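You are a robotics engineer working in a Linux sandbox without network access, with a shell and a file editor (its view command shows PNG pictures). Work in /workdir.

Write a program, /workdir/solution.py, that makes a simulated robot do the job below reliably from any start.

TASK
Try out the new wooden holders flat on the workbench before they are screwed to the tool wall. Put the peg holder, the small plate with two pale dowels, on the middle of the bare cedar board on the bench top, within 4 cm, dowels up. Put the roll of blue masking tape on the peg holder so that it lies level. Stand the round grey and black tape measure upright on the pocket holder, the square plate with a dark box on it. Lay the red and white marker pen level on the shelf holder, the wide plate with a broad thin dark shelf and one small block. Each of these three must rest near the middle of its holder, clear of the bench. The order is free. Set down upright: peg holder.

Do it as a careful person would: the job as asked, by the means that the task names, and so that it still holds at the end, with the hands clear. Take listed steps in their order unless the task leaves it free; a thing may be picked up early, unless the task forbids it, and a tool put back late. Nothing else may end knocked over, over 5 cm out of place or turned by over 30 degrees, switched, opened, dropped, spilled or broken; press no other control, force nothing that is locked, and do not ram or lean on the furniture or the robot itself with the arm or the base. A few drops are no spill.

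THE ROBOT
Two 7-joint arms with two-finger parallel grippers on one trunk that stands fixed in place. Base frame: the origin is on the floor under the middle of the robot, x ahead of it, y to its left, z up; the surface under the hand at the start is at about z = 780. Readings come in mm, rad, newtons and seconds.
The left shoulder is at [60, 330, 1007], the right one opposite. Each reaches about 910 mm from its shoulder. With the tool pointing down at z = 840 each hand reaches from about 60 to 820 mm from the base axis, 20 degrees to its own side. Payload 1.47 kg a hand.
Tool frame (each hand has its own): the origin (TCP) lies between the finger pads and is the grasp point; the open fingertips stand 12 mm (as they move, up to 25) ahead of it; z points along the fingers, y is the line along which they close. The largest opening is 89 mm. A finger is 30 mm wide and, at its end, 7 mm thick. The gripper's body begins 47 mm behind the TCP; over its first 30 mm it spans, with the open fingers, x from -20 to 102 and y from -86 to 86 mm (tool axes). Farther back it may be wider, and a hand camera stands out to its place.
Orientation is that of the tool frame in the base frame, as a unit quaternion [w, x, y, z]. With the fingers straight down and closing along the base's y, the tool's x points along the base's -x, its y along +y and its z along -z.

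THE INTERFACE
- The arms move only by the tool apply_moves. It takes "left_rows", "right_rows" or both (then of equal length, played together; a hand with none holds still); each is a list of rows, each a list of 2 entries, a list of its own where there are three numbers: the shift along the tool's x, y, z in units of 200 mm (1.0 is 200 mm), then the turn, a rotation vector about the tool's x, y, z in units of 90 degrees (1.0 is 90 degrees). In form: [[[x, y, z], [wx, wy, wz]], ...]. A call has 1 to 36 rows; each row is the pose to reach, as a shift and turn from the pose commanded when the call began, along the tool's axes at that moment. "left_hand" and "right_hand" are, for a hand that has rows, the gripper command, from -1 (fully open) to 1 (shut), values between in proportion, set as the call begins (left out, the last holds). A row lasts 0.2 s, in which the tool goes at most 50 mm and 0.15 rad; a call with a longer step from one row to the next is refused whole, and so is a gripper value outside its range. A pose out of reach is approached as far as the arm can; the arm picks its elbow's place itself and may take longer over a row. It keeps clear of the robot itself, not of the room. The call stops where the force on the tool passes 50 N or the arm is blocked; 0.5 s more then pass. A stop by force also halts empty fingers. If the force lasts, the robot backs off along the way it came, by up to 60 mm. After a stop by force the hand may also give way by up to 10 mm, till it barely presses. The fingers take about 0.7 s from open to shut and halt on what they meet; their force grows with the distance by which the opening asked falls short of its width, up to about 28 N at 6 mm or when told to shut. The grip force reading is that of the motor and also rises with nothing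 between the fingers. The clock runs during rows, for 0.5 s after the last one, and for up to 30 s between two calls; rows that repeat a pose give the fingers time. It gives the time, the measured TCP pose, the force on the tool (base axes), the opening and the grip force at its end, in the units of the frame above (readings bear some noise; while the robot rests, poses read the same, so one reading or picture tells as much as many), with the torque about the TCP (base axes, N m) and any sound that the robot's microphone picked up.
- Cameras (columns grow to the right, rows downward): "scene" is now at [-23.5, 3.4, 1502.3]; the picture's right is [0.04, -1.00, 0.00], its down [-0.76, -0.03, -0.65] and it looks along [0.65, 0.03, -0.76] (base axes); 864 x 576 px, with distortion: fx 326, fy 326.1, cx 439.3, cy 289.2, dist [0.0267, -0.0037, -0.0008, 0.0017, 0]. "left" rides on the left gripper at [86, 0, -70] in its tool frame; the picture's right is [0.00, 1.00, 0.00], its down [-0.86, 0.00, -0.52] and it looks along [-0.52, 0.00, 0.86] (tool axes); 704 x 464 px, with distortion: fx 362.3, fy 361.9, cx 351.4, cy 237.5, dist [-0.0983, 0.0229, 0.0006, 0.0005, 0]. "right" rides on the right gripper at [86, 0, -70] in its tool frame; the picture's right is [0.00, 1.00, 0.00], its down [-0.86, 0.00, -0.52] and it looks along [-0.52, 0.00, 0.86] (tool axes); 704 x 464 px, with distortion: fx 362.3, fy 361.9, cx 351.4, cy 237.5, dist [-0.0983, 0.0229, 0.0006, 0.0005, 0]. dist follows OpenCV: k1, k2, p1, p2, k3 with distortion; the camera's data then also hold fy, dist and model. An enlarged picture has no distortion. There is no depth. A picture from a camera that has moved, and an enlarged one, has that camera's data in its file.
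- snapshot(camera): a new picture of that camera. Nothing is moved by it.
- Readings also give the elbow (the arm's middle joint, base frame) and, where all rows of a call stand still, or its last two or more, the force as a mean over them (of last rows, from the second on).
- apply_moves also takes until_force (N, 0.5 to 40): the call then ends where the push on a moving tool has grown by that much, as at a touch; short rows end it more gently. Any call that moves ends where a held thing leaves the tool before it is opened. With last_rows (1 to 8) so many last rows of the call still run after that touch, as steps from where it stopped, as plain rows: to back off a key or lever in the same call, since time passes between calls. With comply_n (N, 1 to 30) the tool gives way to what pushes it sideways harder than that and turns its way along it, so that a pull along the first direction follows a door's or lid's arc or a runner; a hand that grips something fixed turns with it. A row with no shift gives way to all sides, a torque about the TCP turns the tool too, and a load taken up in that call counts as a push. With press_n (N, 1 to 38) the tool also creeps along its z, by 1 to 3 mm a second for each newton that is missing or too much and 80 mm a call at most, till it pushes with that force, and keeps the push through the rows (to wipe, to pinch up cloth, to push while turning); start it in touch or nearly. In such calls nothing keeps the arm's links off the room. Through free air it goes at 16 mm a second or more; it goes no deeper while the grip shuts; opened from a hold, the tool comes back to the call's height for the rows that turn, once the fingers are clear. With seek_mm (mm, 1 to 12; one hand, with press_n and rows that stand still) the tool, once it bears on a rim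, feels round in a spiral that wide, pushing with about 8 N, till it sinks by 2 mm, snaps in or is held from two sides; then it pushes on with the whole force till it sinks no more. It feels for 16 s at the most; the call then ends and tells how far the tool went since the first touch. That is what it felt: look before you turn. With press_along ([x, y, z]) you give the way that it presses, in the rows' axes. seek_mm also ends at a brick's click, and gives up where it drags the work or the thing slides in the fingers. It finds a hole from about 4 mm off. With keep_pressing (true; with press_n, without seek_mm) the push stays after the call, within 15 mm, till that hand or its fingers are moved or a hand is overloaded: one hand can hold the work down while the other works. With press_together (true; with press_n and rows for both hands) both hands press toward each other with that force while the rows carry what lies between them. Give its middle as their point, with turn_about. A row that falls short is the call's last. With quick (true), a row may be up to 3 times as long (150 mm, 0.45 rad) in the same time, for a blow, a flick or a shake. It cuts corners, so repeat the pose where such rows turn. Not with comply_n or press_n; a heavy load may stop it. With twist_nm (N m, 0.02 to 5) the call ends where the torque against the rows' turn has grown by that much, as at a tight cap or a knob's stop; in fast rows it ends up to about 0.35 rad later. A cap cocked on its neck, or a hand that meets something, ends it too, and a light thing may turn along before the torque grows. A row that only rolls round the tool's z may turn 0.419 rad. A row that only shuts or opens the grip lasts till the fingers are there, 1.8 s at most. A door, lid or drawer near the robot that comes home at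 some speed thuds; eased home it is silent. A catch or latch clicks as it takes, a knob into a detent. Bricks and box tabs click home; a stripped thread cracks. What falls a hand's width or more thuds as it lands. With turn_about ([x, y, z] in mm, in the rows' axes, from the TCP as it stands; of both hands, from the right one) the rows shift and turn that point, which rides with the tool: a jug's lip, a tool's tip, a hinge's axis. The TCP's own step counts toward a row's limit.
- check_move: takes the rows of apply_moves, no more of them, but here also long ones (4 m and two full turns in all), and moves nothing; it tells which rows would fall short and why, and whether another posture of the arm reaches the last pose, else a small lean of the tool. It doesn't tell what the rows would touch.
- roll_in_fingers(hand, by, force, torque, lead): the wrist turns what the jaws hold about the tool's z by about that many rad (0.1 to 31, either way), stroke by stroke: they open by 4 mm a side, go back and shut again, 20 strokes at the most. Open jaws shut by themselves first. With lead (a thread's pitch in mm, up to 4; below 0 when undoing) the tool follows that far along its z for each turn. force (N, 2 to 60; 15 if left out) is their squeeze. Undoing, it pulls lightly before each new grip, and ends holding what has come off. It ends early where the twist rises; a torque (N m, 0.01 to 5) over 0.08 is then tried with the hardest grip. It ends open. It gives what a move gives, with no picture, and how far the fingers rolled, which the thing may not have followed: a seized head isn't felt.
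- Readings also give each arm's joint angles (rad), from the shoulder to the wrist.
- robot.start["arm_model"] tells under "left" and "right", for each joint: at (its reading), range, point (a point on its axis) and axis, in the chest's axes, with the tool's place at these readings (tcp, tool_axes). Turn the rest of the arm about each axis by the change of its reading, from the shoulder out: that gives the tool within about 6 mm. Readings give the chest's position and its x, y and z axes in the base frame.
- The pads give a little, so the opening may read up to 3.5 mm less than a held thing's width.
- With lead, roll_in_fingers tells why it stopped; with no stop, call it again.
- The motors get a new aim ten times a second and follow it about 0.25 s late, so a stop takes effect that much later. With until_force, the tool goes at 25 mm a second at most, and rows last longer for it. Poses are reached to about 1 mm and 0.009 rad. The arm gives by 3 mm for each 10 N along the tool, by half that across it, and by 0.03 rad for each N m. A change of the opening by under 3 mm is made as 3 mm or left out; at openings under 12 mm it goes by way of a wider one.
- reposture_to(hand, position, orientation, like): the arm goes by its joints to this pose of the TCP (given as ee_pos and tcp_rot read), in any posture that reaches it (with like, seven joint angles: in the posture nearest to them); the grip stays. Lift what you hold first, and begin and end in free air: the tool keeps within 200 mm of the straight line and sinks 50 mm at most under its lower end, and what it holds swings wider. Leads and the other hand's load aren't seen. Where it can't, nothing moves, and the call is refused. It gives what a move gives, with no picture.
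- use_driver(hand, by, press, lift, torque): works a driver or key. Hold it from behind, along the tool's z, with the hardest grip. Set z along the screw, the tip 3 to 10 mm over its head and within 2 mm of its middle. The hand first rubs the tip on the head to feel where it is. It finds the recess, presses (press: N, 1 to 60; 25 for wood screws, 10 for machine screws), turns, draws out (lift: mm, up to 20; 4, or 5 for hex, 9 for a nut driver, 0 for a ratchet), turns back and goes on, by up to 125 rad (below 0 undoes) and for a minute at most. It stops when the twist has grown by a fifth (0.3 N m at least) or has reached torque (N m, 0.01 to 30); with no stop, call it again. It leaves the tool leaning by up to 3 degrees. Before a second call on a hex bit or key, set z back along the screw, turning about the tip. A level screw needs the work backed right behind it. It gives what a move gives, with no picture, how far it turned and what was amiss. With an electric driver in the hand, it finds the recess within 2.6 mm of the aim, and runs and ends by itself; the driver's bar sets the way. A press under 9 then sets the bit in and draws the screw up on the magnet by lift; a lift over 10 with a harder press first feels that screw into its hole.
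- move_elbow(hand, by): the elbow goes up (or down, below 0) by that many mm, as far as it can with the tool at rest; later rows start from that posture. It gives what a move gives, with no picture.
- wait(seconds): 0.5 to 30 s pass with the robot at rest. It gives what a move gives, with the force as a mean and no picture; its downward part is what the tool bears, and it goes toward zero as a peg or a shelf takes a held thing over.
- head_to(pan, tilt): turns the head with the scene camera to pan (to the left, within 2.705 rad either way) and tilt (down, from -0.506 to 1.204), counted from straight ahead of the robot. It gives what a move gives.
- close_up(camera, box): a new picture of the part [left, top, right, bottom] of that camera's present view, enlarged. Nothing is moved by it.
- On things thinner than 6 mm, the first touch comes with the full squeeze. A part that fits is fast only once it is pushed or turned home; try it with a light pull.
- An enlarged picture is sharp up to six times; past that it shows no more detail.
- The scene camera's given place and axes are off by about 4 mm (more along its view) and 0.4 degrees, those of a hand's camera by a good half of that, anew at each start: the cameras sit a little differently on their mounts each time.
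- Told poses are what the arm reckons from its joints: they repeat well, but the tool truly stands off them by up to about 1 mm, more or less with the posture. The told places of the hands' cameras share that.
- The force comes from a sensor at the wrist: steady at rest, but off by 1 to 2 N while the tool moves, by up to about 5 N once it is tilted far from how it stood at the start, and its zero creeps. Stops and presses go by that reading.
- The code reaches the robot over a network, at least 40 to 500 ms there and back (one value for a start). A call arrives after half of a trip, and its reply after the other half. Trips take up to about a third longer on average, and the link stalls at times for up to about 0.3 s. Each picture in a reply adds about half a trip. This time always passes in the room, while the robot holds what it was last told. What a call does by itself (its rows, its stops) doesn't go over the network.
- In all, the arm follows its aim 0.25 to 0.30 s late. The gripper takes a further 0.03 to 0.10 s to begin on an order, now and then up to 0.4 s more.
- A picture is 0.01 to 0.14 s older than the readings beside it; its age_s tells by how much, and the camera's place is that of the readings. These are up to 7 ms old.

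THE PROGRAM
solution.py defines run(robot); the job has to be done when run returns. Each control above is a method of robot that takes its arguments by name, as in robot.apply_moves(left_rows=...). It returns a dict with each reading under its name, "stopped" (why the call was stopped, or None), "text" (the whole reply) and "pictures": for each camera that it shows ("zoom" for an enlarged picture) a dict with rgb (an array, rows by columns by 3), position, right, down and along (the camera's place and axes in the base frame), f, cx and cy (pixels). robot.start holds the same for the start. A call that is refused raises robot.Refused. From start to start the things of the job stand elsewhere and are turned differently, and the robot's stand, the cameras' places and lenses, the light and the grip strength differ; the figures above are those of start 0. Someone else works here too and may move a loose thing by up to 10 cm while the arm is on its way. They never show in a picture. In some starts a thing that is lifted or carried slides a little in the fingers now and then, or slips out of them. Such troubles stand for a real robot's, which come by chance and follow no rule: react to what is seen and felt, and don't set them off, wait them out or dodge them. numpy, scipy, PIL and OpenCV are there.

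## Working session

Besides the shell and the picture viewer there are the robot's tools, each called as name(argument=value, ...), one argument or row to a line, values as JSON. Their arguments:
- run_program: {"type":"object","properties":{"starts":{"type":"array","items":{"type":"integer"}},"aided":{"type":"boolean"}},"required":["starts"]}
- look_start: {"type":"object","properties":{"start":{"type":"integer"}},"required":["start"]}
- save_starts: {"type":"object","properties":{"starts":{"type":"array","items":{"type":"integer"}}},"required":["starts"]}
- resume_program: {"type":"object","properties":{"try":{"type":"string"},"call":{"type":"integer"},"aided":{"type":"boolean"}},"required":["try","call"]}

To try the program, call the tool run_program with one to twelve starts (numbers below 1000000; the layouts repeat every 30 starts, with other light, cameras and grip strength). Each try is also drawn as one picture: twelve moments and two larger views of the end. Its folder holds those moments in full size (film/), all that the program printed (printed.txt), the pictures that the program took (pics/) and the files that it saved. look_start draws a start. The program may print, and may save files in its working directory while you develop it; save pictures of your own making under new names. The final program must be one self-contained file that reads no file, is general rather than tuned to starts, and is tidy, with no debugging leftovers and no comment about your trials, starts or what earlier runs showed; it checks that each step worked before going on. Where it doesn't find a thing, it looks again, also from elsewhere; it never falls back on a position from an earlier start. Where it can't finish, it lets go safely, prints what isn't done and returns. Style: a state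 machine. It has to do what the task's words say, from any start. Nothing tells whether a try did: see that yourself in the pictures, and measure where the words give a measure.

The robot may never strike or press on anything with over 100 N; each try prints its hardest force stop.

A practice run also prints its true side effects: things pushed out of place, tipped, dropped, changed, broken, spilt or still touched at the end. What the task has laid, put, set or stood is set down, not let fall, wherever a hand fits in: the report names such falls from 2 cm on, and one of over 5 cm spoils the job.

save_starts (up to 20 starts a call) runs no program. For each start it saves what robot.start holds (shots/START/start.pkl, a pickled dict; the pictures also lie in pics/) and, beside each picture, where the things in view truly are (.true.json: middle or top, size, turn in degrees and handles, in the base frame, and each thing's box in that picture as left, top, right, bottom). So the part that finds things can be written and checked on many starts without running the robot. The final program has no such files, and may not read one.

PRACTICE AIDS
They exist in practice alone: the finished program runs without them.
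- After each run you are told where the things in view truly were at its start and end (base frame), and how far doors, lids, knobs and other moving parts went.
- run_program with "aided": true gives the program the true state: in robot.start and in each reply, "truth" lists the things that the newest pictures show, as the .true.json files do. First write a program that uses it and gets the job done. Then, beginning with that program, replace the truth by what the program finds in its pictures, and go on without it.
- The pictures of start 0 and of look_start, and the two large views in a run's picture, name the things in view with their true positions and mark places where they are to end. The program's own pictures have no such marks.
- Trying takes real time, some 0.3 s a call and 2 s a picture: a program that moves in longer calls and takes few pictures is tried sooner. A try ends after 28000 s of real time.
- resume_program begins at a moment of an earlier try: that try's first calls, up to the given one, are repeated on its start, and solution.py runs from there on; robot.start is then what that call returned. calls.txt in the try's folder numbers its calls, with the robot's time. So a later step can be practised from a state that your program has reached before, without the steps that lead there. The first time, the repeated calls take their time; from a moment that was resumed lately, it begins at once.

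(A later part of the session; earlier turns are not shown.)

run_program(
  starts=[65,68,72,74,75,77,78,79,120,121],
  aided=false,
)

```text
start 65: the program ran to its end; ended at 248 s after 139 calls; force stops 0; side effects: none; picture: runs/020_start65/film.png
truly, at the start (base frame, mm): peg holder middle [420.0, 325.0, 826.0], turned 165.0 degrees; cedar offcut middle [625.0, 99.0, 788.0], turned -80.0 degrees; masking tape middle [439.0, 164.0, 792.0], turned -145.0 degrees; tape measure middle [413.0, 16.0, 813.0], turned -175.0 degrees; pocket holder middle [486.0, -274.0, 818.0], turned 42.0 degrees; marker pen middle [815.0, 340.0, 789.0], turned 106.0 degrees; shelf holder middle [690.0, 425.0, 823.0], turned -180.0 degrees; wood screw middle [354.0, 342.0, 809.0], turned -158.0 degrees; wood screw middle [486.0, 308.0, 809.0], turned 165.0 degrees; clamp screw middle [703.0, -159.0, 793.0], turned to -0.0 degrees (shut 0.0, open 360.0)
truly, at the end (base frame, mm): peg holder middle [626.0, 99.0, 842.0], turned 100.0 degrees; cedar offcut middle [625.0, 99.0, 788.0], turned -80.0 degrees; masking tape middle [620.0, 131.0, 824.0], turned -153.0 degrees; tape measure middle [496.0, -285.0, 889.0], turned -138.0 degrees; pocket holder middle [486.0, -274.0, 818.0], turned 42.0 degrees; marker pen middle [670.0, 424.0, 805.0], turned 180.0 degrees; shelf holder middle [690.0, 425.0, 823.0], turned -180.0 degrees; pencil middle [500.0, -480.0, 784.0], turned -90.0 degrees
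truly, parts that move: clamp screw turns from 0 (shut) to 360 (open) degrees: -0 at the start, -0 to -0 on the way, -0 at the end; left bench drawer slides from 0 (shut) to 360 (open) mm: 0 at the start, 0 to 0 on the way, 0 at the end; clamp pad slides from -18 (shut) to 120 (open) mm: -0 at the start, -0 to -0 on the way, -0 at the end; right bench drawer slides from 0 (shut) to 360 (open) mm: 0 at the start, 0 to 0 on the way, 0 at the end; driver bit turns from 0 (shut) to 360 (open) degrees: 0 at the start, 0 to 0 on the way, 0 at the end; direction switch slides from 5 (shut) to -5 (open) mm: 5 at the start, 5 to 5 on the way, 5 at the end

start 68: the program ran to its end; ended at 192 s after 104 calls; force stops 0; side effects: none; picture: runs/020_start68/film.png
truly, at the start (base frame, mm): peg holder middle [370.0, 102.0, 826.0], turned 176.0 degrees; cedar offcut middle [607.0, -101.0, 788.0], turned -87.0 degrees; masking tape middle [365.0, -29.0, 792.0], turned -17.0 degrees; tape measure middle [400.0, -156.0, 813.0], turned 148.0 degrees; pocket holder middle [381.0, -352.0, 818.0], turned 32.0 degrees; marker pen middle [689.0, 101.0, 789.0], turned 165.0 degrees; shelf holder middle [490.0, 312.0, 823.0], turned -51.0 degrees; wood screw middle [302.0, 107.0, 809.0], turned -147.0 degrees; wood screw middle [438.0, 97.0, 809.0], turned 176.0 degrees; wood screw middle [476.0, 301.0, 809.0], turned -14.0 degrees; clamp screw middle [653.0, -338.0, 793.0], turned to -0.0 degrees (shut 0.0, open 360.0)
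truly, at the end (base frame, mm): peg holder middle [609.0, -101.0, 842.0], turned 94.0 degrees; cedar offcut middle [607.0, -101.0, 788.0], turned -87.0 degrees; masking tape middle [609.0, -134.0, 824.0], turned -26.0 degrees; tape measure middle [390.0, -364.0, 889.0], turned -147.0 degrees; pocket holder middle [381.0, -352.0, 818.0], turned 32.0 degrees; marker pen middle [480.0, 328.0, 805.0], turned 129.0 degrees; shelf holder middle [490.0, 312.0, 823.0], turned -51.0 degrees; pencil middle [450.0, -580.0, 784.0], turned -90.0 degrees; wood screw middle [476.0, 301.0, 809.0], turned -14.0 degrees; wood screw middle [541.0, 354.0, 809.0], turned -51.0 degrees
truly, parts that move: clamp screw turns from 0 (shut) to 360 (open) degrees: -0 at the start, -0 to -0 on the way, -0 at the end; left bench drawer slides from 0 (shut) to 360 (open) mm: 0 at the start, 0 to 0 on the way, 0 at the end; right bench drawer slides from 0 (shut) to 360 (open) mm: 0 at the start, 0 to 0 on the way, 0 at the end; clamp pad slides from -18 (shut) to 120 (open) mm: -0 at the start, -0 to -0 on the way, -0 at the end

start 72: the program ran to its end; ended at 248 s after 133 calls; force stops 0; side effects: none; picture: runs/020_start72/film.png
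truly, at the start (base frame, mm): peg holder middle [421.0, 242.0, 826.0], turned -105.0 degrees; cedar offcut middle [579.0, -20.0, 788.0], turned -90.0 degrees; masking tape middle [440.0, 57.0, 792.0], turned 89.0 degrees; tape measure middle [417.0, -114.0, 813.0], turned -128.0 degrees; pocket holder middle [342.0, -305.0, 818.0], turned -154.0 degrees; marker pen middle [770.0, -168.0, 789.0], turned -168.0 degrees; shelf holder middle [685.0, 285.0, 823.0], turned -111.0 degrees; wood screw middle [403.0, 176.0, 809.0], turned -68.0 degrees; wood screw middle [439.0, 308.0, 809.0], turned -105.0 degrees; clamp screw middle [642.0, -297.0, 793.0], turned to -0.0 degrees (shut 0.0, open 360.0); wood screw middle [668.0, 291.0, 809.0], turned -74.0 degrees; wood screw middle [747.0, 261.0, 809.0], turned -111.0 degrees; left bench drawer middle [475.0, 222.0, 645.0], slid to 0.0 (shut 0.0, open 360.0)
truly, at the end (base frame, mm): peg holder middle [580.0, -20.0, 842.0], turned -89.0 degrees; cedar offcut middle [579.0, -20.0, 788.0], turned -90.0 degrees; masking tape middle [579.0, 13.0, 824.0], turned 103.0 degrees; tape measure middle [337.0, -292.0, 889.0], turned -153.0 degrees; pocket holder middle [342.0, -305.0, 818.0], turned -154.0 degrees; marker pen middle [679.0, 266.0, 804.0], turned -110.0 degrees; shelf holder middle [685.0, 285.0, 823.0], turned -111.0 degrees; pencil middle [400.0, -580.0, 784.0], turned -90.0 degrees
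truly, parts that move: clamp screw turns from 0 (shut) to 360 (open) degrees: -0 at the start, -0 to -0 on the way, -0 at the end; left bench drawer slides from 0 (shut) to 360 (open) mm: 0 at the start, 0 to 0 on the way, 0 at the end; clamp pad slides from -18 (shut) to 120 (open) mm: -0 at the start, -0 to -0 on the way, -0 at the end; direction switch slides from 5 (shut) to -5 (open) mm: 5 at the start, 5 to 5 on the way, 5 at the end; right bench drawer slides from 0 (shut) to 360 (open) mm: 0 at the start, 0 to 0 on the way, 0 at the end

start 74: the program ran to its end; ended at 328 s after 164 calls; force stops 0; side effects: none; picture: runs/020_start74/film.png
truly, at the start (base frame, mm): peg holder middle [373.0, 261.0, 826.0], turned 5.0 degrees; cedar offcut middle [635.0, 48.0, 788.0], turned 106.0 degrees; masking tape middle [363.0, 63.0, 792.0], turned -22.0 degrees; tape measure middle [386.0, -67.0, 813.0], turned -64.0 degrees; pocket holder middle [415.0, -250.0, 818.0], turned 39.0 degrees; marker pen middle [822.0, 145.0, 789.0], turned -138.0 degrees; shelf holder middle [481.0, 384.0, 823.0], turned -89.0 degrees; wood screw middle [305.0, 255.0, 809.0], turned 5.0 degrees; wood screw middle [441.0, 267.0, 809.0], turned 42.0 degrees; wood screw middle [463.0, 383.0, 809.0], turned -52.0 degrees; wood screw middle [547.0, 386.0, 809.0], turned -89.0 degrees
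truly, at the end (base frame, mm): peg holder middle [634.0, 49.0, 842.0], turned -73.0 degrees; cedar offcut middle [635.0, 48.0, 788.0], turned 106.0 degrees; masking tape middle [626.0, 81.0, 824.0], turned 1.0 degrees; tape measure middle [424.0, -262.0, 889.0], turned -141.0 degrees; pocket holder middle [415.0, -250.0, 818.0], turned 39.0 degrees; marker pen middle [482.0, 368.0, 805.0], turned -88.0 degrees; shelf holder middle [481.0, 384.0, 823.0], turned -89.0 degrees; pencil middle [450.0, -530.0, 784.0], turned -90.0 degrees; wood screw middle [463.0, 383.0, 809.0], turned -52.0 degrees
truly, parts that move: left bench drawer slides from 0 (shut) to 360 (open) mm: 0 at the start, 0 to 0 on the way, 0 at the end; clamp screw turns from 0 (shut) to 360 (open) degrees: -0 at the start, -0 to -0 on the way, -0 at the end; right bench drawer slides from 0 (shut) to 360 (open) mm: 0 at the start, 0 to 0 on the way, 0 at the end; clamp pad slides from -18 (shut) to 120 (open) mm: -0 at the start, -0 to -0 on the way, -0 at the end

start 75: the program ran to its end; ended at 288 s after 145 calls; force stops 0; side effects: none; picture: runs/020_start75/film.png
truly, at the start (base frame, mm): peg holder middle [379.0, 106.0, 826.0], turned 156.0 degrees; cedar offcut middle [617.0, -70.0, 788.0], turned -90.0 degrees; masking tape middle [399.0, -54.0, 792.0], turned 158.0 degrees; tape measure middle [338.0, -187.0, 813.0], turned -96.0 degrees; pocket holder middle [415.0, -437.0, 818.0], turned -153.0 degrees; marker pen middle [766.0, -168.0, 789.0], turned -43.0 degrees; shelf holder middle [527.0, 381.0, 823.0], turned 23.0 degrees; wood screw middle [317.0, 134.0, 809.0], turned -167.0 degrees; wood screw middle [441.0, 78.0, 809.0], turned 156.0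 degrees; wood screw middle [534.0, 364.0, 809.0], turned 60.0 degrees; clamp screw middle [680.0, -347.0, 793.0], turned to -0.0 degrees (shut 0.0, open 360.0); wood screw middle [501.0, 442.0, 809.0], turned 23.0 degrees; right bench drawer middle [525.0, -353.0, 645.0], slid to 0.0 (shut 0.0, open 360.0)
truly, at the end (base frame, mm): peg holder middle [618.0, -72.0, 842.0], turned 90.0 degrees; cedar offcut middle [617.0, -70.0, 788.0], turned -90.0 degrees; masking tape middle [617.0, -104.0, 824.0], turned 173.0 degrees; tape measure middle [410.0, -425.0, 889.0], turned -153.0 degrees; pocket holder middle [415.0, -437.0, 818.0], turned -153.0 degrees; marker pen middle [506.0, 373.0, 806.0], turned 23.0 degrees; shelf holder middle [527.0, 381.0, 823.0], turned 23.0 degrees; wood screw middle [501.0, 442.0, 809.0], turned 23.0 degrees; pencil middle [450.0, -630.0, 784.0], turned -90.0 degrees; wood screw middle [534.0, 364.0, 809.0], turned 60.0 degrees
truly, parts that move: clamp screw turns from 0 (shut) to 360 (open) degrees: -0 at the start, -0 to -0 on the way, -0 at the end; right bench drawer slides from 0 (shut) to 360 (open) mm: 0 at the start, 0 to 0 on the way, 0 at the end; clamp pad slides from -18 (shut) to 120 (open) mm: -0 at the start, -0 to -0 on the way, -0 at the end; direction switch slides from 5 (shut) to -5 (open) mm: 5 at the start, 5 to 5 on the way, 5 at the end; left bench drawer slides from 0 (shut) to 360 (open) mm: 0 at the start, 0 to 0 on the way, 0 at the end; driver bit turns from 0 (shut) to 360 (open) degrees: 0 at the start, 0 to 0 on the way, 0 at the end

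start 77: the program ran to its end; ended at 235 s after 104 calls; force stops 0; side effects: none; picture: runs/020_start77/film.png
truly, at the start (base frame, mm): peg holder middle [310.0, 200.0, 826.0], turned -90.0 degrees; cedar offcut middle [497.0, -60.0, 788.0], turned -88.0 degrees; masking tape middle [322.0, 6.0, 792.0], turned 123.0 degrees; tape measure middle [353.0, -145.0, 813.0], turned -121.0 degrees; pocket holder middle [417.0, -344.0, 818.0], turned 21.0 degrees; marker pen middle [681.0, 227.0, 789.0], turned -88.0 degrees; shelf holder middle [325.0, 401.0, 823.0], turned -87.0 degrees; wood screw middle [310.0, 268.0, 809.0], turned -90.0 degrees; wood screw middle [310.0, 132.0, 809.0], turned -53.0 degrees; wood screw middle [391.0, 404.0, 809.0], turned -87.0 degrees; wood screw middle [307.0, 400.0, 809.0], turned -50.0 degrees; clamp screw middle [563.0, -296.0, 793.0], turned to 0.3 degrees (shut 0.0, open 360.0); clamp pad middle [672.0, -320.0, 793.0], slid to 0.0 (shut -18.0, open 120.0); wood screw middle [589.0, 485.0, 809.0], turned -47.0 degrees; large c-clamp middle [726.0, -290.0, 793.0], turned -102.0 degrees; left bench drawer middle [475.0, 222.0, 645.0], slid to 0.0 (shut 0.0, open 360.0)
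truly, at the end (base frame, mm): peg holder middle [496.0, -61.0, 842.0], turned -88.0 degrees; cedar offcut middle [497.0, -60.0, 788.0], turned -88.0 degrees; masking tape middle [496.0, -30.0, 824.0], turned 128.0 degrees; tape measure middle [423.0, -357.0, 889.0], turned -159.0 degrees; pocket holder middle [417.0, -344.0, 818.0], turned 21.0 degrees; marker pen middle [327.0, 380.0, 805.0], turned -87.0 degrees; shelf holder middle [325.0, 401.0, 823.0], turned -87.0 degrees; wood screw middle [307.0, 400.0, 809.0], turned -50.0 degrees; pencil middle [400.0, -580.0, 784.0], turned -90.0 degrees; wood screw middle [589.0, 485.0, 809.0], turned -47.0 degrees
truly, parts that move: clamp screw turns from 0 (shut) to 360 (open) degrees: 0.3 at the start, 0.3 to 0.3 on the way, 0.3 at the end; clamp pad slides from -18 (shut) to 120 (open) mm: 0 at the start, 0 to 0 on the way, 0 at the end; left bench drawer slides from 0 (shut) to 360 (open) mm: 0 at the start, 0 to 0 on the way, 0 at the end; right bench drawer slides from 0 (shut) to 360 (open) mm: 0 at the start, 0 to 0 on the way, 0 at the end; direction switch slides from 5 (shut) to -5 (open) mm: 5 at the start, 5 to 5 on the way, 5 at the end

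start 78: the program ran to its end; ended at 267 s after 120 calls; force stops 0; side effects: none; picture: runs/020_start78/film.png
truly, at the start (base frame, mm): peg holder middle [339.0, 282.0, 826.0], turned 127.0 degrees; cedar offcut middle [540.0, 28.0, 788.0], turned -90.0 degrees; masking tape middle [377.0, 68.0, 792.0], turned 153.0 degrees; tape measure middle [290.0, -108.0, 813.0], turned -141.0 degrees; pocket holder middle [441.0, -279.0, 818.0], turned -155.0 degrees; marker pen middle [730.0, 218.0, 789.0], turned -69.0 degrees; shelf holder middle [591.0, 344.0, 823.0], turned -98.0 degrees; wood screw middle [298.0, 336.0, 809.0], turned 164.0 degrees; wood screw middle [380.0, 228.0, 809.0], turned 127.0 degrees; wood screw middle [573.0, 347.0, 809.0], turned -61.0 degrees; wood screw middle [656.0, 334.0, 809.0], turned -98.0 degrees; clamp screw middle [603.0, -249.0, 793.0], turned to -0.0 degrees (shut 0.0, open 360.0); left bench drawer middle [475.0, 322.0, 645.0], slid to 0.0 (shut 0.0, open 360.0); clamp pad middle [712.0, -272.0, 793.0], slid to -0.0 (shut -18.0, open 120.0); clamp holder middle [700.0, 523.0, 825.0], turned -84.0 degrees; right bench drawer middle [475.0, -203.0, 645.0], slid to 0.0 (shut 0.0, open 360.0)
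truly, at the end (base frame, mm): peg holder middle [542.0, 27.0, 842.0], turned 90.0 degrees; cedar offcut middle [540.0, 28.0, 788.0], turned -90.0 degrees; masking tape middle [542.0, 59.0, 824.0], turned 139.0 degrees; tape measure middle [437.0, -266.0, 889.0], turned -155.0 degrees; pocket holder middle [441.0, -279.0, 818.0], turned -155.0 degrees; marker pen middle [590.0, 323.0, 805.0], turned -98.0 degrees; shelf holder middle [591.0, 344.0, 823.0], turned -98.0 degrees; pencil middle [400.0, -480.0, 784.0], turned -90.0 degrees
truly, parts that move: clamp screw turns from 0 (shut) to 360 (open) degrees: -0 at the start, -0 to -0 on the way, -0 at the end; left bench drawer slides from 0 (shut) to 360 (open) mm: 0 at the start, 0 to 0 on the way, 0 at the end; clamp pad slides from -18 (shut) to 120 (open) mm: -0 at the start, -0 to -0 on the way, -0 at the end; right bench drawer slides from 0 (shut) to 360 (open) mm: 0 at the start, 0 to 0 on the way, 0 at the end; direction switch slides from 5 (shut) to -5 (open) mm: 5 at the start, 5 to 5 on the way, 5 at the end; driver bit turns from 0 (shut) to 360 (open) degrees: 0 at the start, 0 to 0 on the way, 0 at the end

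start 79: the program ran to its end; ended at 244 s after 117 calls; force stops 0; side effects: none; picture: runs/020_start79/film.png
truly, at the start (base frame, mm): peg holder middle [355.0, 184.0, 826.0], turned 114.0 degrees; cedar offcut middle [590.0, -15.0, 788.0], turned -90.0 degrees; masking tape middle [433.0, 8.0, 792.0], turned 93.0 degrees; tape measure middle [350.0, -156.0, 813.0], turned 165.0 degrees; pocket holder middle [402.0, -294.0, 818.0], turned -14.0 degrees; marker pen middle [762.0, -70.0, 789.0], turned -46.0 degrees; shelf holder middle [525.0, 423.0, 823.0], turned 7.0 degrees; wood screw middle [327.0, 246.0, 809.0], turned 151.0 degrees; wood screw middle [383.0, 122.0, 809.0], turned 114.0 degrees; wood screw middle [527.0, 405.0, 809.0], turned 44.0 degrees
truly, at the end (base frame, mm): peg holder middle [591.0, -17.0, 842.0], turned 90.0 degrees; cedar offcut middle [590.0, -15.0, 788.0], turned -90.0 degrees; masking tape middle [590.0, 15.0, 824.0], turned 91.0 degrees; tape measure middle [400.0, -308.0, 889.0], turned 166.0 degrees; pocket holder middle [402.0, -294.0, 818.0], turned -14.0 degrees; marker pen middle [503.0, 421.0, 805.0], turned 7.0 degrees; shelf holder middle [525.0, 423.0, 823.0], turned 7.0 degrees; pencil middle [450.0, -530.0, 784.0], turned -90.0 degrees; wood screw middle [527.0, 405.0, 809.0], turned 44.0 degrees
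truly, parts that move: left bench drawer slides from 0 (shut) to 360 (open) mm: 0 at the start, 0 to 0 on the way, 0 at the end; clamp screw turns from 0 (shut) to 360 (open) degrees: -0 at the start, -0 to -0 on the way, -0 at the end; right bench drawer slides from 0 (shut) to 360 (open) mm: 0 at the start, 0 to 0 on the way, 0 at the end; clamp pad slides from -18 (shut) to 120 (open) mm: -0 at the start, -0 to -0 on the way, -0 at the end

start 120: the program ran to its end; ended at 209 s after 104 calls; force stops 0; side effects: none; picture: runs/020_start120/film.png
truly, at the start (base frame, mm): peg holder middle [405.0, 325.0, 826.0], turned -44.0 degrees; cedar offcut middle [590.0, 76.0, 788.0], turned -90.0 degrees; masking tape middle [368.0, 114.0, 792.0], turned -21.0 degrees; tape measure middle [375.0, -55.0, 813.0], turned -126.0 degrees; pocket holder middle [372.0, -225.0, 818.0], turned -96.0 degrees; marker pen middle [757.0, -29.0, 789.0], turned -24.0 degrees; shelf holder middle [698.0, 368.0, 823.0], turned 83.0 degrees; wood screw middle [454.0, 278.0, 809.0], turned -7.0 degrees; wood screw middle [356.0, 372.0, 809.0], turned -44.0 degrees; wood screw middle [632.0, 376.0, 809.0], turned 83.0 degrees; wood screw middle [716.0, 366.0, 809.0], turned 120.0 degrees; clamp screw middle [653.0, -201.0, 793.0], turned to -0.0 degrees (shut 0.0, open 360.0); left bench drawer middle [525.0, 272.0, 645.0], slid to 0.0 (shut 0.0, open 360.0)
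truly, at the end (base frame, mm): peg holder middle [590.0, 74.0, 842.0], turned -91.0 degrees; cedar offcut middle [590.0, 76.0, 788.0], turned -90.0 degrees; masking tape middle [591.0, 106.0, 824.0], turned -13.0 degrees; tape measure middle [358.0, -223.0, 889.0], turned -96.0 degrees; pocket holder middle [372.0, -225.0, 818.0], turned -96.0 degrees; marker pen middle [697.0, 391.0, 805.0], turned -97.0 degrees; shelf holder middle [698.0, 368.0, 823.0], turned 83.0 degrees; pencil middle [451.0, -530.0, 784.0], turned -90.0 degrees
truly, parts that move: clamp screw turns from 0 (shut) to 360 (open) degrees: -0 at the start, -0 to -0 on the way, -0 at the end; left bench drawer slides from 0 (shut) to 360 (open) mm: 0 at the start, 0 to 0 on the way, 0 at the end; clamp pad slides from -18 (shut) to 120 (open) mm: -0 at the start, -0 to -0 on the way, -0 at the end; right bench drawer slides from 0 (shut) to 360 (open) mm: 0 at the start, 0 to 0 on the way, 0 at the end

start 121: the program ran to its end; ended at 231 s after 120 calls; force stops 0; side effects: none; picture: runs/020_start121/film.png
truly, at the start (base frame, mm): peg holder middle [372.0, 210.0, 826.0], turned 89.0 degrees; cedar offcut middle [564.0, -2.0, 788.0], turned -87.0 degrees; masking tape middle [389.0, 19.0, 792.0], turned -172.0 degrees; tape measure middle [416.0, -146.0, 813.0], turned -156.0 degrees; pocket holder middle [419.0, -319.0, 818.0], turned -32.0 degrees; marker pen middle [724.0, -12.0, 789.0], turned -81.0 degrees; shelf holder middle [496.0, 356.0, 823.0], turned -9.0 degrees; wood screw middle [374.0, 278.0, 809.0], turned 126.0 degrees; wood screw middle [370.0, 142.0, 809.0], turned 89.0 degrees; wood screw middle [493.0, 338.0, 809.0], turned 28.0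 degrees; clamp screw middle [610.0, -247.0, 793.0], turned to -0.0 degrees (shut 0.0, open 360.0); clamp pad middle [719.0, -270.0, 793.0], slid to -0.0 (shut -18.0, open 120.0); large c-clamp middle [773.0, -240.0, 793.0], turned -102.0 degrees; right bench drawer middle [525.0, -253.0, 645.0], slid to 0.0 (shut 0.0, open 360.0); left bench drawer middle [525.0, 272.0, 645.0], slid to 0.0 (shut 0.0, open 360.0)
truly, at the end (base frame, mm): peg holder middle [565.0, -1.0, 842.0], turned 93.0 degrees; cedar offcut middle [564.0, -2.0, 788.0], turned -87.0 degrees; masking tape middle [563.0, 31.0, 824.0], turned -160.0 degrees; tape measure middle [413.0, -331.0, 889.0], turned 149.0 degrees; pocket holder middle [419.0, -319.0, 818.0], turned -32.0 degrees; marker pen middle [479.0, 359.0, 805.0], turned -9.0 degrees; shelf holder middle [496.0, 356.0, 823.0], turned -9.0 degrees; pencil middle [451.0, -530.0, 784.0], turned -90.0 degrees; wood screw middle [493.0, 338.0, 809.0], turned 28.0 degrees
truly, parts that move: clamp screw turns from 0 (shut) to 360 (open) degrees: -0 at the start, -0 to -0 on the way, -0 at the end; clamp pad slides from -18 (shut) to 120 (open) mm: -0 at the start, -0 to -0 on the way, -0 at the end; right bench drawer slides from 0 (shut) to 360 (open) mm: 0 at the start, 0 to 0 on the way, 0 at the end; left bench drawer slides from 0 (shut) to 360 (open) mm: 0 at the start, 0 to 0 on the way, 0 at the end; driver bit turns from 0 (shut) to 360 (open) degrees: 0 at the start, 0 to 0 on the way, 0 at the end
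```

```bash
cd /workdir && sed -n '/^# Hand-camera\|^class Job/,$p' solution.py | head -700
```

```text
class Job:
    """Each state is a method that does one step, checks it, and returns the next state."""
    MOST_TRIES = 9          # approaches to one thing
    MOST_LOOKS = 9          # while one thing is carried
    AWKWARD = 6.5           # the cost from which a thing is first fetched to a handier place
    TOUCH, BUMP = 3.5, 6.0  # newtons
    VIEWPOINTS = [(hand, shift(x, side * y, z) @ turn(z=180) @ FINGERS_DOWN)
                  for hand, side in zip(HANDS, (1, -1)) for x, z in ((400, 1080), (640, 1020)) for y in (120, 360)]

    def __init__(self, robot):
        self.body, self.bench = Body(robot), Bench()
        self.eyes = Eyes(self.body, self.bench)
        self.tries = dict.fromkeys(HOLDER_OF, 0)
        self.fetched = set()    # things that were last set down in a handier place
        self.dropped = set()    # things that slipped out, and have to be set down again wherever they landed
        self.examined = {}      # poses found by a close look since the hand last went for the thing
        self.bad_picks = []
        self.missing = []
        self.name = self.plan = self.held = None
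        self.parking = None     # the goals on bare places, if the thing isn't going to its holder yet
        self.standoffs, self.trail, self.looks = [], [], 0
        self.load_seen = self.holder_sought = False

    def run(self):
        self.body.call("head_to", pan=0.0, tilt=0.9)
        state = State.SURVEY
        while state is not State.DONE:
            state = getattr(self, state.value)()

    @property
    def hand(self):
        return self.plan.hand

    @property
    def tool(self):
        return self.body.tool(self.hand)

    def planner(self, clutter=True):
        return Planner(self.body.arms, self.bench if clutter else Bench(self.bench.poses), self.name)

    def holds(self):
        return self.body.gap(self.hand) > self.plan.grasp.width - 7

    def done(self, name):
        return self.bench.seated(name) and name not in self.dropped

    def look_at_load(self):
        view = self.eyes.look(self.hand)
        self.held, self.load_seen = self.eyes.load(view, self.hand, self.name, self.plan.grasp.held(), self.held)
        self.looks += 1
        return view

    def survey(self):
        self.body.park(*HANDS)
        self.missing = self.eyes.survey()
        return State.LOOK_AGAIN if self.missing else State.CHOOSE

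    def look_again(self):
        """Looks for the missing things with the hands' cameras, from above one part of the bench after another."""
        likely = self.bench.poses.get(self.missing[0], self.trail[-1] if self.trail else shift(500))
        for hand, pose in sorted(self.VIEWPOINTS, key=lambda each: sideways(each[1] @ shift(-120), likely)):
            view = self.eyes.look_from(hand, self.body.arms[hand].natural(pose[None])[0])
            if view:
                self.missing = [name for name in self.missing
                                if self.eyes.locate(view, name, name in HOLDER_OF) is not Sight.SEEN]
            if not self.missing:
                break
        for name in self.missing:
            self.bench.poses.pop(name, None)
        return State.CHOOSE

    def choose(self):
        """Takes up the first thing that isn't on its holder yet and can be moved."""
        self.eyes.note_clutter()
        for name, holder in HOLDER_OF.items():
            if self.done(name) or name not in self.bench.poses or holder not in self.bench.poses:
                continue
            roll = self.bench.on_holder("masking tape")
            in_the_way = name == "peg holder" and roll[2, 3] > PLATE + 6 and np.linalg.norm(roll[:3, 3]) < 100
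            self.name = "masking tape" if in_the_way else name
            if self.tries[self.name] == self.MOST_TRIES:
                continue
            examined = self.examined.get(self.name)
            pose = self.bench.poses[self.name]
            looked = examined is not None and distance(examined, pose) < 15 and angle_between(examined, pose) < 20
            untouched = not self.tries[self.name] and slope(pose) < 3
            if (looked or untouched) and any(self.make_plan(self.planner(each), in_the_way) for each in (True, False)):
                self.tries[self.name] += 1
                self.examined.pop(self.name, None)
                return State.APPROACH
            if not looked:
                return State.LOOK_CLOSER
        return State.FINISH

    def look_closer(self):
        """Finds out just how a thing lies that has been handled, or for which there seems to be no way."""
        for hand, posture in itertools.islice(self.planner().viewpoints(self.eyes.scene.eye), 4):
            view = self.eyes.look_from(hand, posture)
            if view:
                self.eyes.examine(view, self.name)
                break
        self.examined[self.name] = self.bench.poses[self.name]
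        return State.CHOOSE

    def make_plan(self, planner, aside):
        """Plans the way to the holder, or else to a free spot. Tells whether there is one."""
        self.plan, self.parking = None if aside else planner.transfer(None, self.bad_picks), None
        awkward = self.name == "marker pen" and self.name not in self.fetched
        if self.plan is None or awkward and self.plan.cost > self.AWKWARD:
            goals = planner.free_goals()
            fetch = planner.transfer(goals, self.bad_picks)
            if fetch:
                self.plan, self.parking = fetch, goals
        return self.plan is not None

    def approach(self):
        if not self.body.bring(self.hand, self.plan.above):
            self.bad_picks.append(self.plan.pick)
            return State.SURVEY
        self.body.set_gap(self.hand, self.plan.grasp.opening)
        self.standoffs = [HOVER, 40, 0]
        return State.AIM

    def aim(self):
        """Comes one stage nearer to the thing, and looks whether it still lies as planned."""
        back = self.standoffs.pop(0)
        stage = self.plan.pick @ shift(z=-back)
        self.body.glide(self.hand, stage, *((25,) if back == HOVER else (5, self.BUMP)))
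        if distance(self.tool, stage) > 4:
            return State.BACK_OFF
        view = self.eyes.look(self.hand)
        gone = self.eyes.locate(view, self.name) is Sight.GONE and back > 0     # at the last, the fingers will tell
        self.eyes.refresh(view, self.name)
        thing = self.bench.poses[self.name]
        pick = thing @ self.plan.grasp.tool
        most = 15 if back == HOVER else 8
        if gone or distance(pick, self.plan.pick) > most or angle_between(pick, self.plan.pick) > most:
            return State.BACK_OFF
        if back == HOVER and np.isinf(self.planner(False).pose_cost(self.hand, pick, self.plan.grasp.opening, thing)):
            return State.BACK_OFF
        self.plan.pick = pick
        return State.AIM if self.standoffs else State.GRIP

    def back_off(self):
        """Draws the open hand back the way it came, to plan anew."""
        self.bad_picks.append(self.plan.pick)
        self.body.glide(self.hand, hover(self.plan.pick), 12)
        return State.SURVEY

    def grip(self):
        """Shuts the fingers and lifts the thing clear."""
        self.fetched.discard(self.name)
        self.body.set_gap(self.hand, 0)
        if abs(self.body.gap(self.hand) - self.plan.grasp.width) > 7:
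            self.body.set_gap(self.hand, self.plan.grasp.opening)
            return State.BACK_OFF
        self.held, self.looks, self.holder_sought = self.plan.grasp.held(), 0, False
        self.trail = [self.tool, raised(self.tool, self.plan.way[0][2, 3])]
        lifted = self.body.glide(self.hand, self.trail[-1], 12)
        if not self.holds():
            return State.LOST
        return State.CARRY if lifted else State.PUT_BACK

    def carry_over(self):
        """Looks at load and holder and goes above the place for them as they are now, till nothing has changed."""
        view = self.look_at_load()
        if self.looks == 1 and self.plan.grasp.slide(self.held) > MOST_SLIDE[self.name]:
            return State.PUT_BACK
        arrived = sideways(self.tool, self.plan.place) < 15 and angle_between(self.tool, self.plan.place) < 10
        if arrived and not self.parking:
            if self.eyes.locate(view, HOLDER_OF[self.name]) is Sight.GONE and not self.holder_sought:
                return State.SEEK_HOLDER
        plan = self.plan_onward()
        if plan is None or self.looks > self.MOST_LOOKS:
            return State.PUT_BACK
        settled = arrived and sideways(plan.place, self.tool) < 15 and angle_between(plan.place, self.tool) < 20
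        self.plan = plan
        there = self.body.follow(self.hand, plan.way)
        if not self.holds():
            return State.LOST
        self.trail += list(plan.way)
        if not there:
            return State.LIFT_AGAIN
        return State.LOWER if settled else State.CARRY

    def plan_onward(self):
        """A way on for the load as it hangs; else unswung, as it will settle on touching down; else as it was taken."""
        nominal = self.plan.grasp.held()
        unswung = shift(*(self.held[:3, 3] - nominal[:3, 3])) @ nominal
        for held, clutter in itertools.product((self.held, unswung, nominal), (True, False)):
            plan = self.planner(clutter).onward(
                self.hand, self.tool, self.body.posture(self.hand), self.plan.grasp, held, self.parking)
            if plan:
                return plan
        return None

    def seek_holder(self):
        """The holder isn't where it was: looks from higher up, and with the scene camera."""
        holder, self.holder_sought = HOLDER_OF[self.name], True
        self.trail.append(transit_pose(self.body.arms[self.hand], shift(z=130) @ self.plan.way[-1]))
        self.body.follow(self.hand, [self.lifted(), self.trail[-1]], 12)
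        if not self.holds():
            return State.LOST
        seen = (self.eyes.locate(self.look_at_load(), holder) is Sight.SEEN
                or self.eyes.locate(self.eyes.scene_view(self.eyes.overview()), holder) is Sight.SEEN)
        return State.CARRY if seen else State.PUT_BACK

    def lower(self):
        """Comes down to just above the place, and looks whether load and holder have stayed as they were."""
        self.body.glide(self.hand, shift(z=18) @ self.plan.place, 5, self.BUMP)
        if not self.holds():
            return State.LOST
        view = self.look_at_load()
        holder = None if self.parking else self.eyes.check_holder(view, HOLDER_OF[self.name])
        if holder is Sight.GONE and not self.holder_sought:
            return State.SEEK_HOLDER
        miss = self.plan.goal[:3, 3] - (self.plan.place @ self.held)[:3, 3]
        if holder is Sight.MOVED or np.hypot(*miss[:2]) > 10:
            return State.LIFT_AGAIN
        self.plan.place = shift(*miss) @ self.plan.place
        return State.TOUCH_DOWN

    def touch_down(self):
        """Lowers the load till it bears, and checks that it does so at the height of its seat."""
        if self.name == "masking tape" and not self.parking:
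            inward = unit((self.bench.poses["peg holder"] - self.plan.goal)[:3, 3] * [1, 1, 0])
            slide, low = shift(*(inward * (RING_ENTRY - RING_REST))), shift(z=5) @ self.plan.place
            if not self.body.glide(self.hand, low, 3, self.BUMP) and self.tool[2, 3] > low[2, 3] + 8:
                return State.LIFT_AGAIN
            self.body.glide(self.hand, slide @ low, 3, self.BUMP)
            self.plan.place, self.plan.goal = slide @ self.plan.place, slide @ self.plan.goal
        heights = [self.plan.place[2, 3], self.seat_height(self.plan.grasp.held())]
        deepest = raised(self.plan.place, min(heights) - 13)
        bears = self.holds() and not self.body.glide(self.hand, deepest, 1.2, self.TOUCH)
        if not self.holds():
            return State.LOST
        self.look_at_load()
        miss = np.abs(self.tool[2, 3] - [*heights, self.seat_height(self.held)]).min()
        flat_seat = self.parking or self.name in ("tape measure", "peg holder")
        return State.RELEASE if bears and (miss < 10 or flat_seat and not self.load_seen) else State.LIFT_AGAIN

    def seat_height(self, held):
        """The tool's height at which the load, if it is held so, rests at its goal."""
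        return self.plan.goal[2, 3] - self.plan.place[2, :3] @ held[:3, 3]

    def lifted(self):
        """The tool's pose straight above, at the height of the carrying."""
        return raised(self.tool, max(self.tool[2, 3] + 20, self.plan.way[-1][2, 3]))

    def lift_again(self):
        """Takes the load back up, to look and plan anew."""
        self.holder_sought = False
        self.body.glide(self.hand, self.lifted(), 12)
        return State.CARRY if self.holds() else State.LOST

    def put_back(self):
        """Carries the load back the way it came and sets it down where it was taken."""
        self.bad_picks.append(self.trail[0])
        self.body.follow(self.hand, self.trail[:0:-1])
        if self.holds():
            self.body.glide(self.hand, shift(z=-8) @ self.trail[0], 2, self.TOUCH)
        if not self.holds():
            return State.LOST
        self.plan.goal = self.trail[0] @ self.plan.grasp.held()
        return State.RELEASE

    def release(self):
        """Opens the fingers, draws back and looks how the thing lies."""
        self.body.set_gap(self.hand, min(self.plan.grasp.width + 9, 89))
        self.bench.poses[self.name] = self.plan.goal
        self.dropped.discard(self.name)
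        if self.parking:
            self.fetched.add(self.name)
        away = hover(self.tool)
        self.body.glide(self.hand, self.tool @ shift(z=-40), 10)
        self.body.glide(self.hand, away)
        view = self.eyes.look(self.hand)
        self.eyes.refresh(view, self.name)
        self.eyes.check_seat(view, self.name)
        return State.SURVEY

    def lost(self):
        """The thing has left the fingers: it is looked for anew, in whatever way it may lie."""
        self.trail.append(self.tool)
        self.dropped.add(self.name)
        del self.bench.poses[self.name]
        return State.SURVEY

    def finish(self):
        self.body.park(*HANDS)
        for name, holder in HOLDER_OF.items():
            if not self.bench.seated(name):
                lacking = [each for each in (name, holder) if each not in self.bench.poses]
                why = f"the {lacking[0]} was not found" if lacking else "no way was found to put it there"
                print(f"Not done: the {name} is not on the {holder}; {why}.")
        return State.DONE


def run(robot):
    Job(robot).run()
```

```bash
cd /workdir && md5sum solution.py && cat src/*.py | md5sum && ls runs/020_start65 runs/020_start65/film && for d in runs/020_*; do echo "$d printed: [$(cat $d/printed.txt | head -5)] calls: $(wc -l < $d/calls.txt)"; done; head -30 runs/020_start74/calls.txt | cut -c1-220; cat dev/score.py | head -50
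```

```text
1ac46873772fe89c2a7c2df4dca62913  solution.py
1ac46873772fe89c2a7c2df4dca62913  -
runs/020_start65:
calls.txt
film
film.png
pics
printed.txt
solution.py

runs/020_start65/film:
00_0s.png
01_39s.png
02_57s.png
03_71s.png
04_91s.png
05_106s.png
06_127s.png
07_143s.png
08_171s.png
09_196s.png
10_233s.png
11_248s.png
runs/020_start120 printed: [] calls: 104
runs/020_start121 printed: [] calls: 120
runs/020_start65 printed: [] calls: 139
runs/020_start68 printed: [] calls: 104
runs/020_start72 printed: [] calls: 133
runs/020_start74 printed: [] calls: 164
runs/020_start75 printed: [] calls: 145
runs/020_start77 printed: [] calls: 104
runs/020_start78 printed: [] calls: 120
runs/020_start79 printed: [] calls: 117
1 2.2 s head_to
2 5.7 s reposture_to
3 9.3 s reposture_to
4 9.4 s close_up
5 40.1 s reposture_to
6 42.6 s apply_moves
7 44.2 s apply_moves
8 44.3 s snapshot
9 48.1 s apply_moves
10 48.2 s snapshot
11 51.0 s apply_moves
12 51.4 s snapshot
13 53.5 s apply_moves
14 55.0 s apply_moves
15 55.1 s snapshot
16 58.0 s apply_moves
17 58.1 s snapshot
18 59.4 s apply_moves
19 61.3 s apply_moves
20 61.4 s snapshot
21 66.3 s apply_moves
22 66.5 s snapshot
23 68.3 s apply_moves
24 69.9 s apply_moves
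25 71.3 s apply_moves
26 71.5 s snapshot
27 73.0 s apply_moves
28 75.4 s reposture_to
29 75.5 s close_up
30 79.8 s reposture_to
"""score.py RUN...: the true end state of aided runs, relative to the holders"""
import sys,pickle,numpy as np
H={"marker pen":"shelf holder","tape measure":"pocket holder","peg holder":"cedar offcut","masking tape":"peg holder"}
for r in sys.argv[1:]:
    T={}
    for l in pickle.load(open(r+'/log.pkl','rb')): T.update({t['name']:t for t in l[3].get('truth',[])})
    print(r[5:].ljust(14),' | '.join('%s %2.0f mm foot %.0f tilt %d'%(n[:6],np.hypot(*np.subtract(T[n]['centre'],T[h]['centre'])[:2]),T[n]['foot_top_z'][0],T[n]['tilt']) for n,h in H.items()))
```

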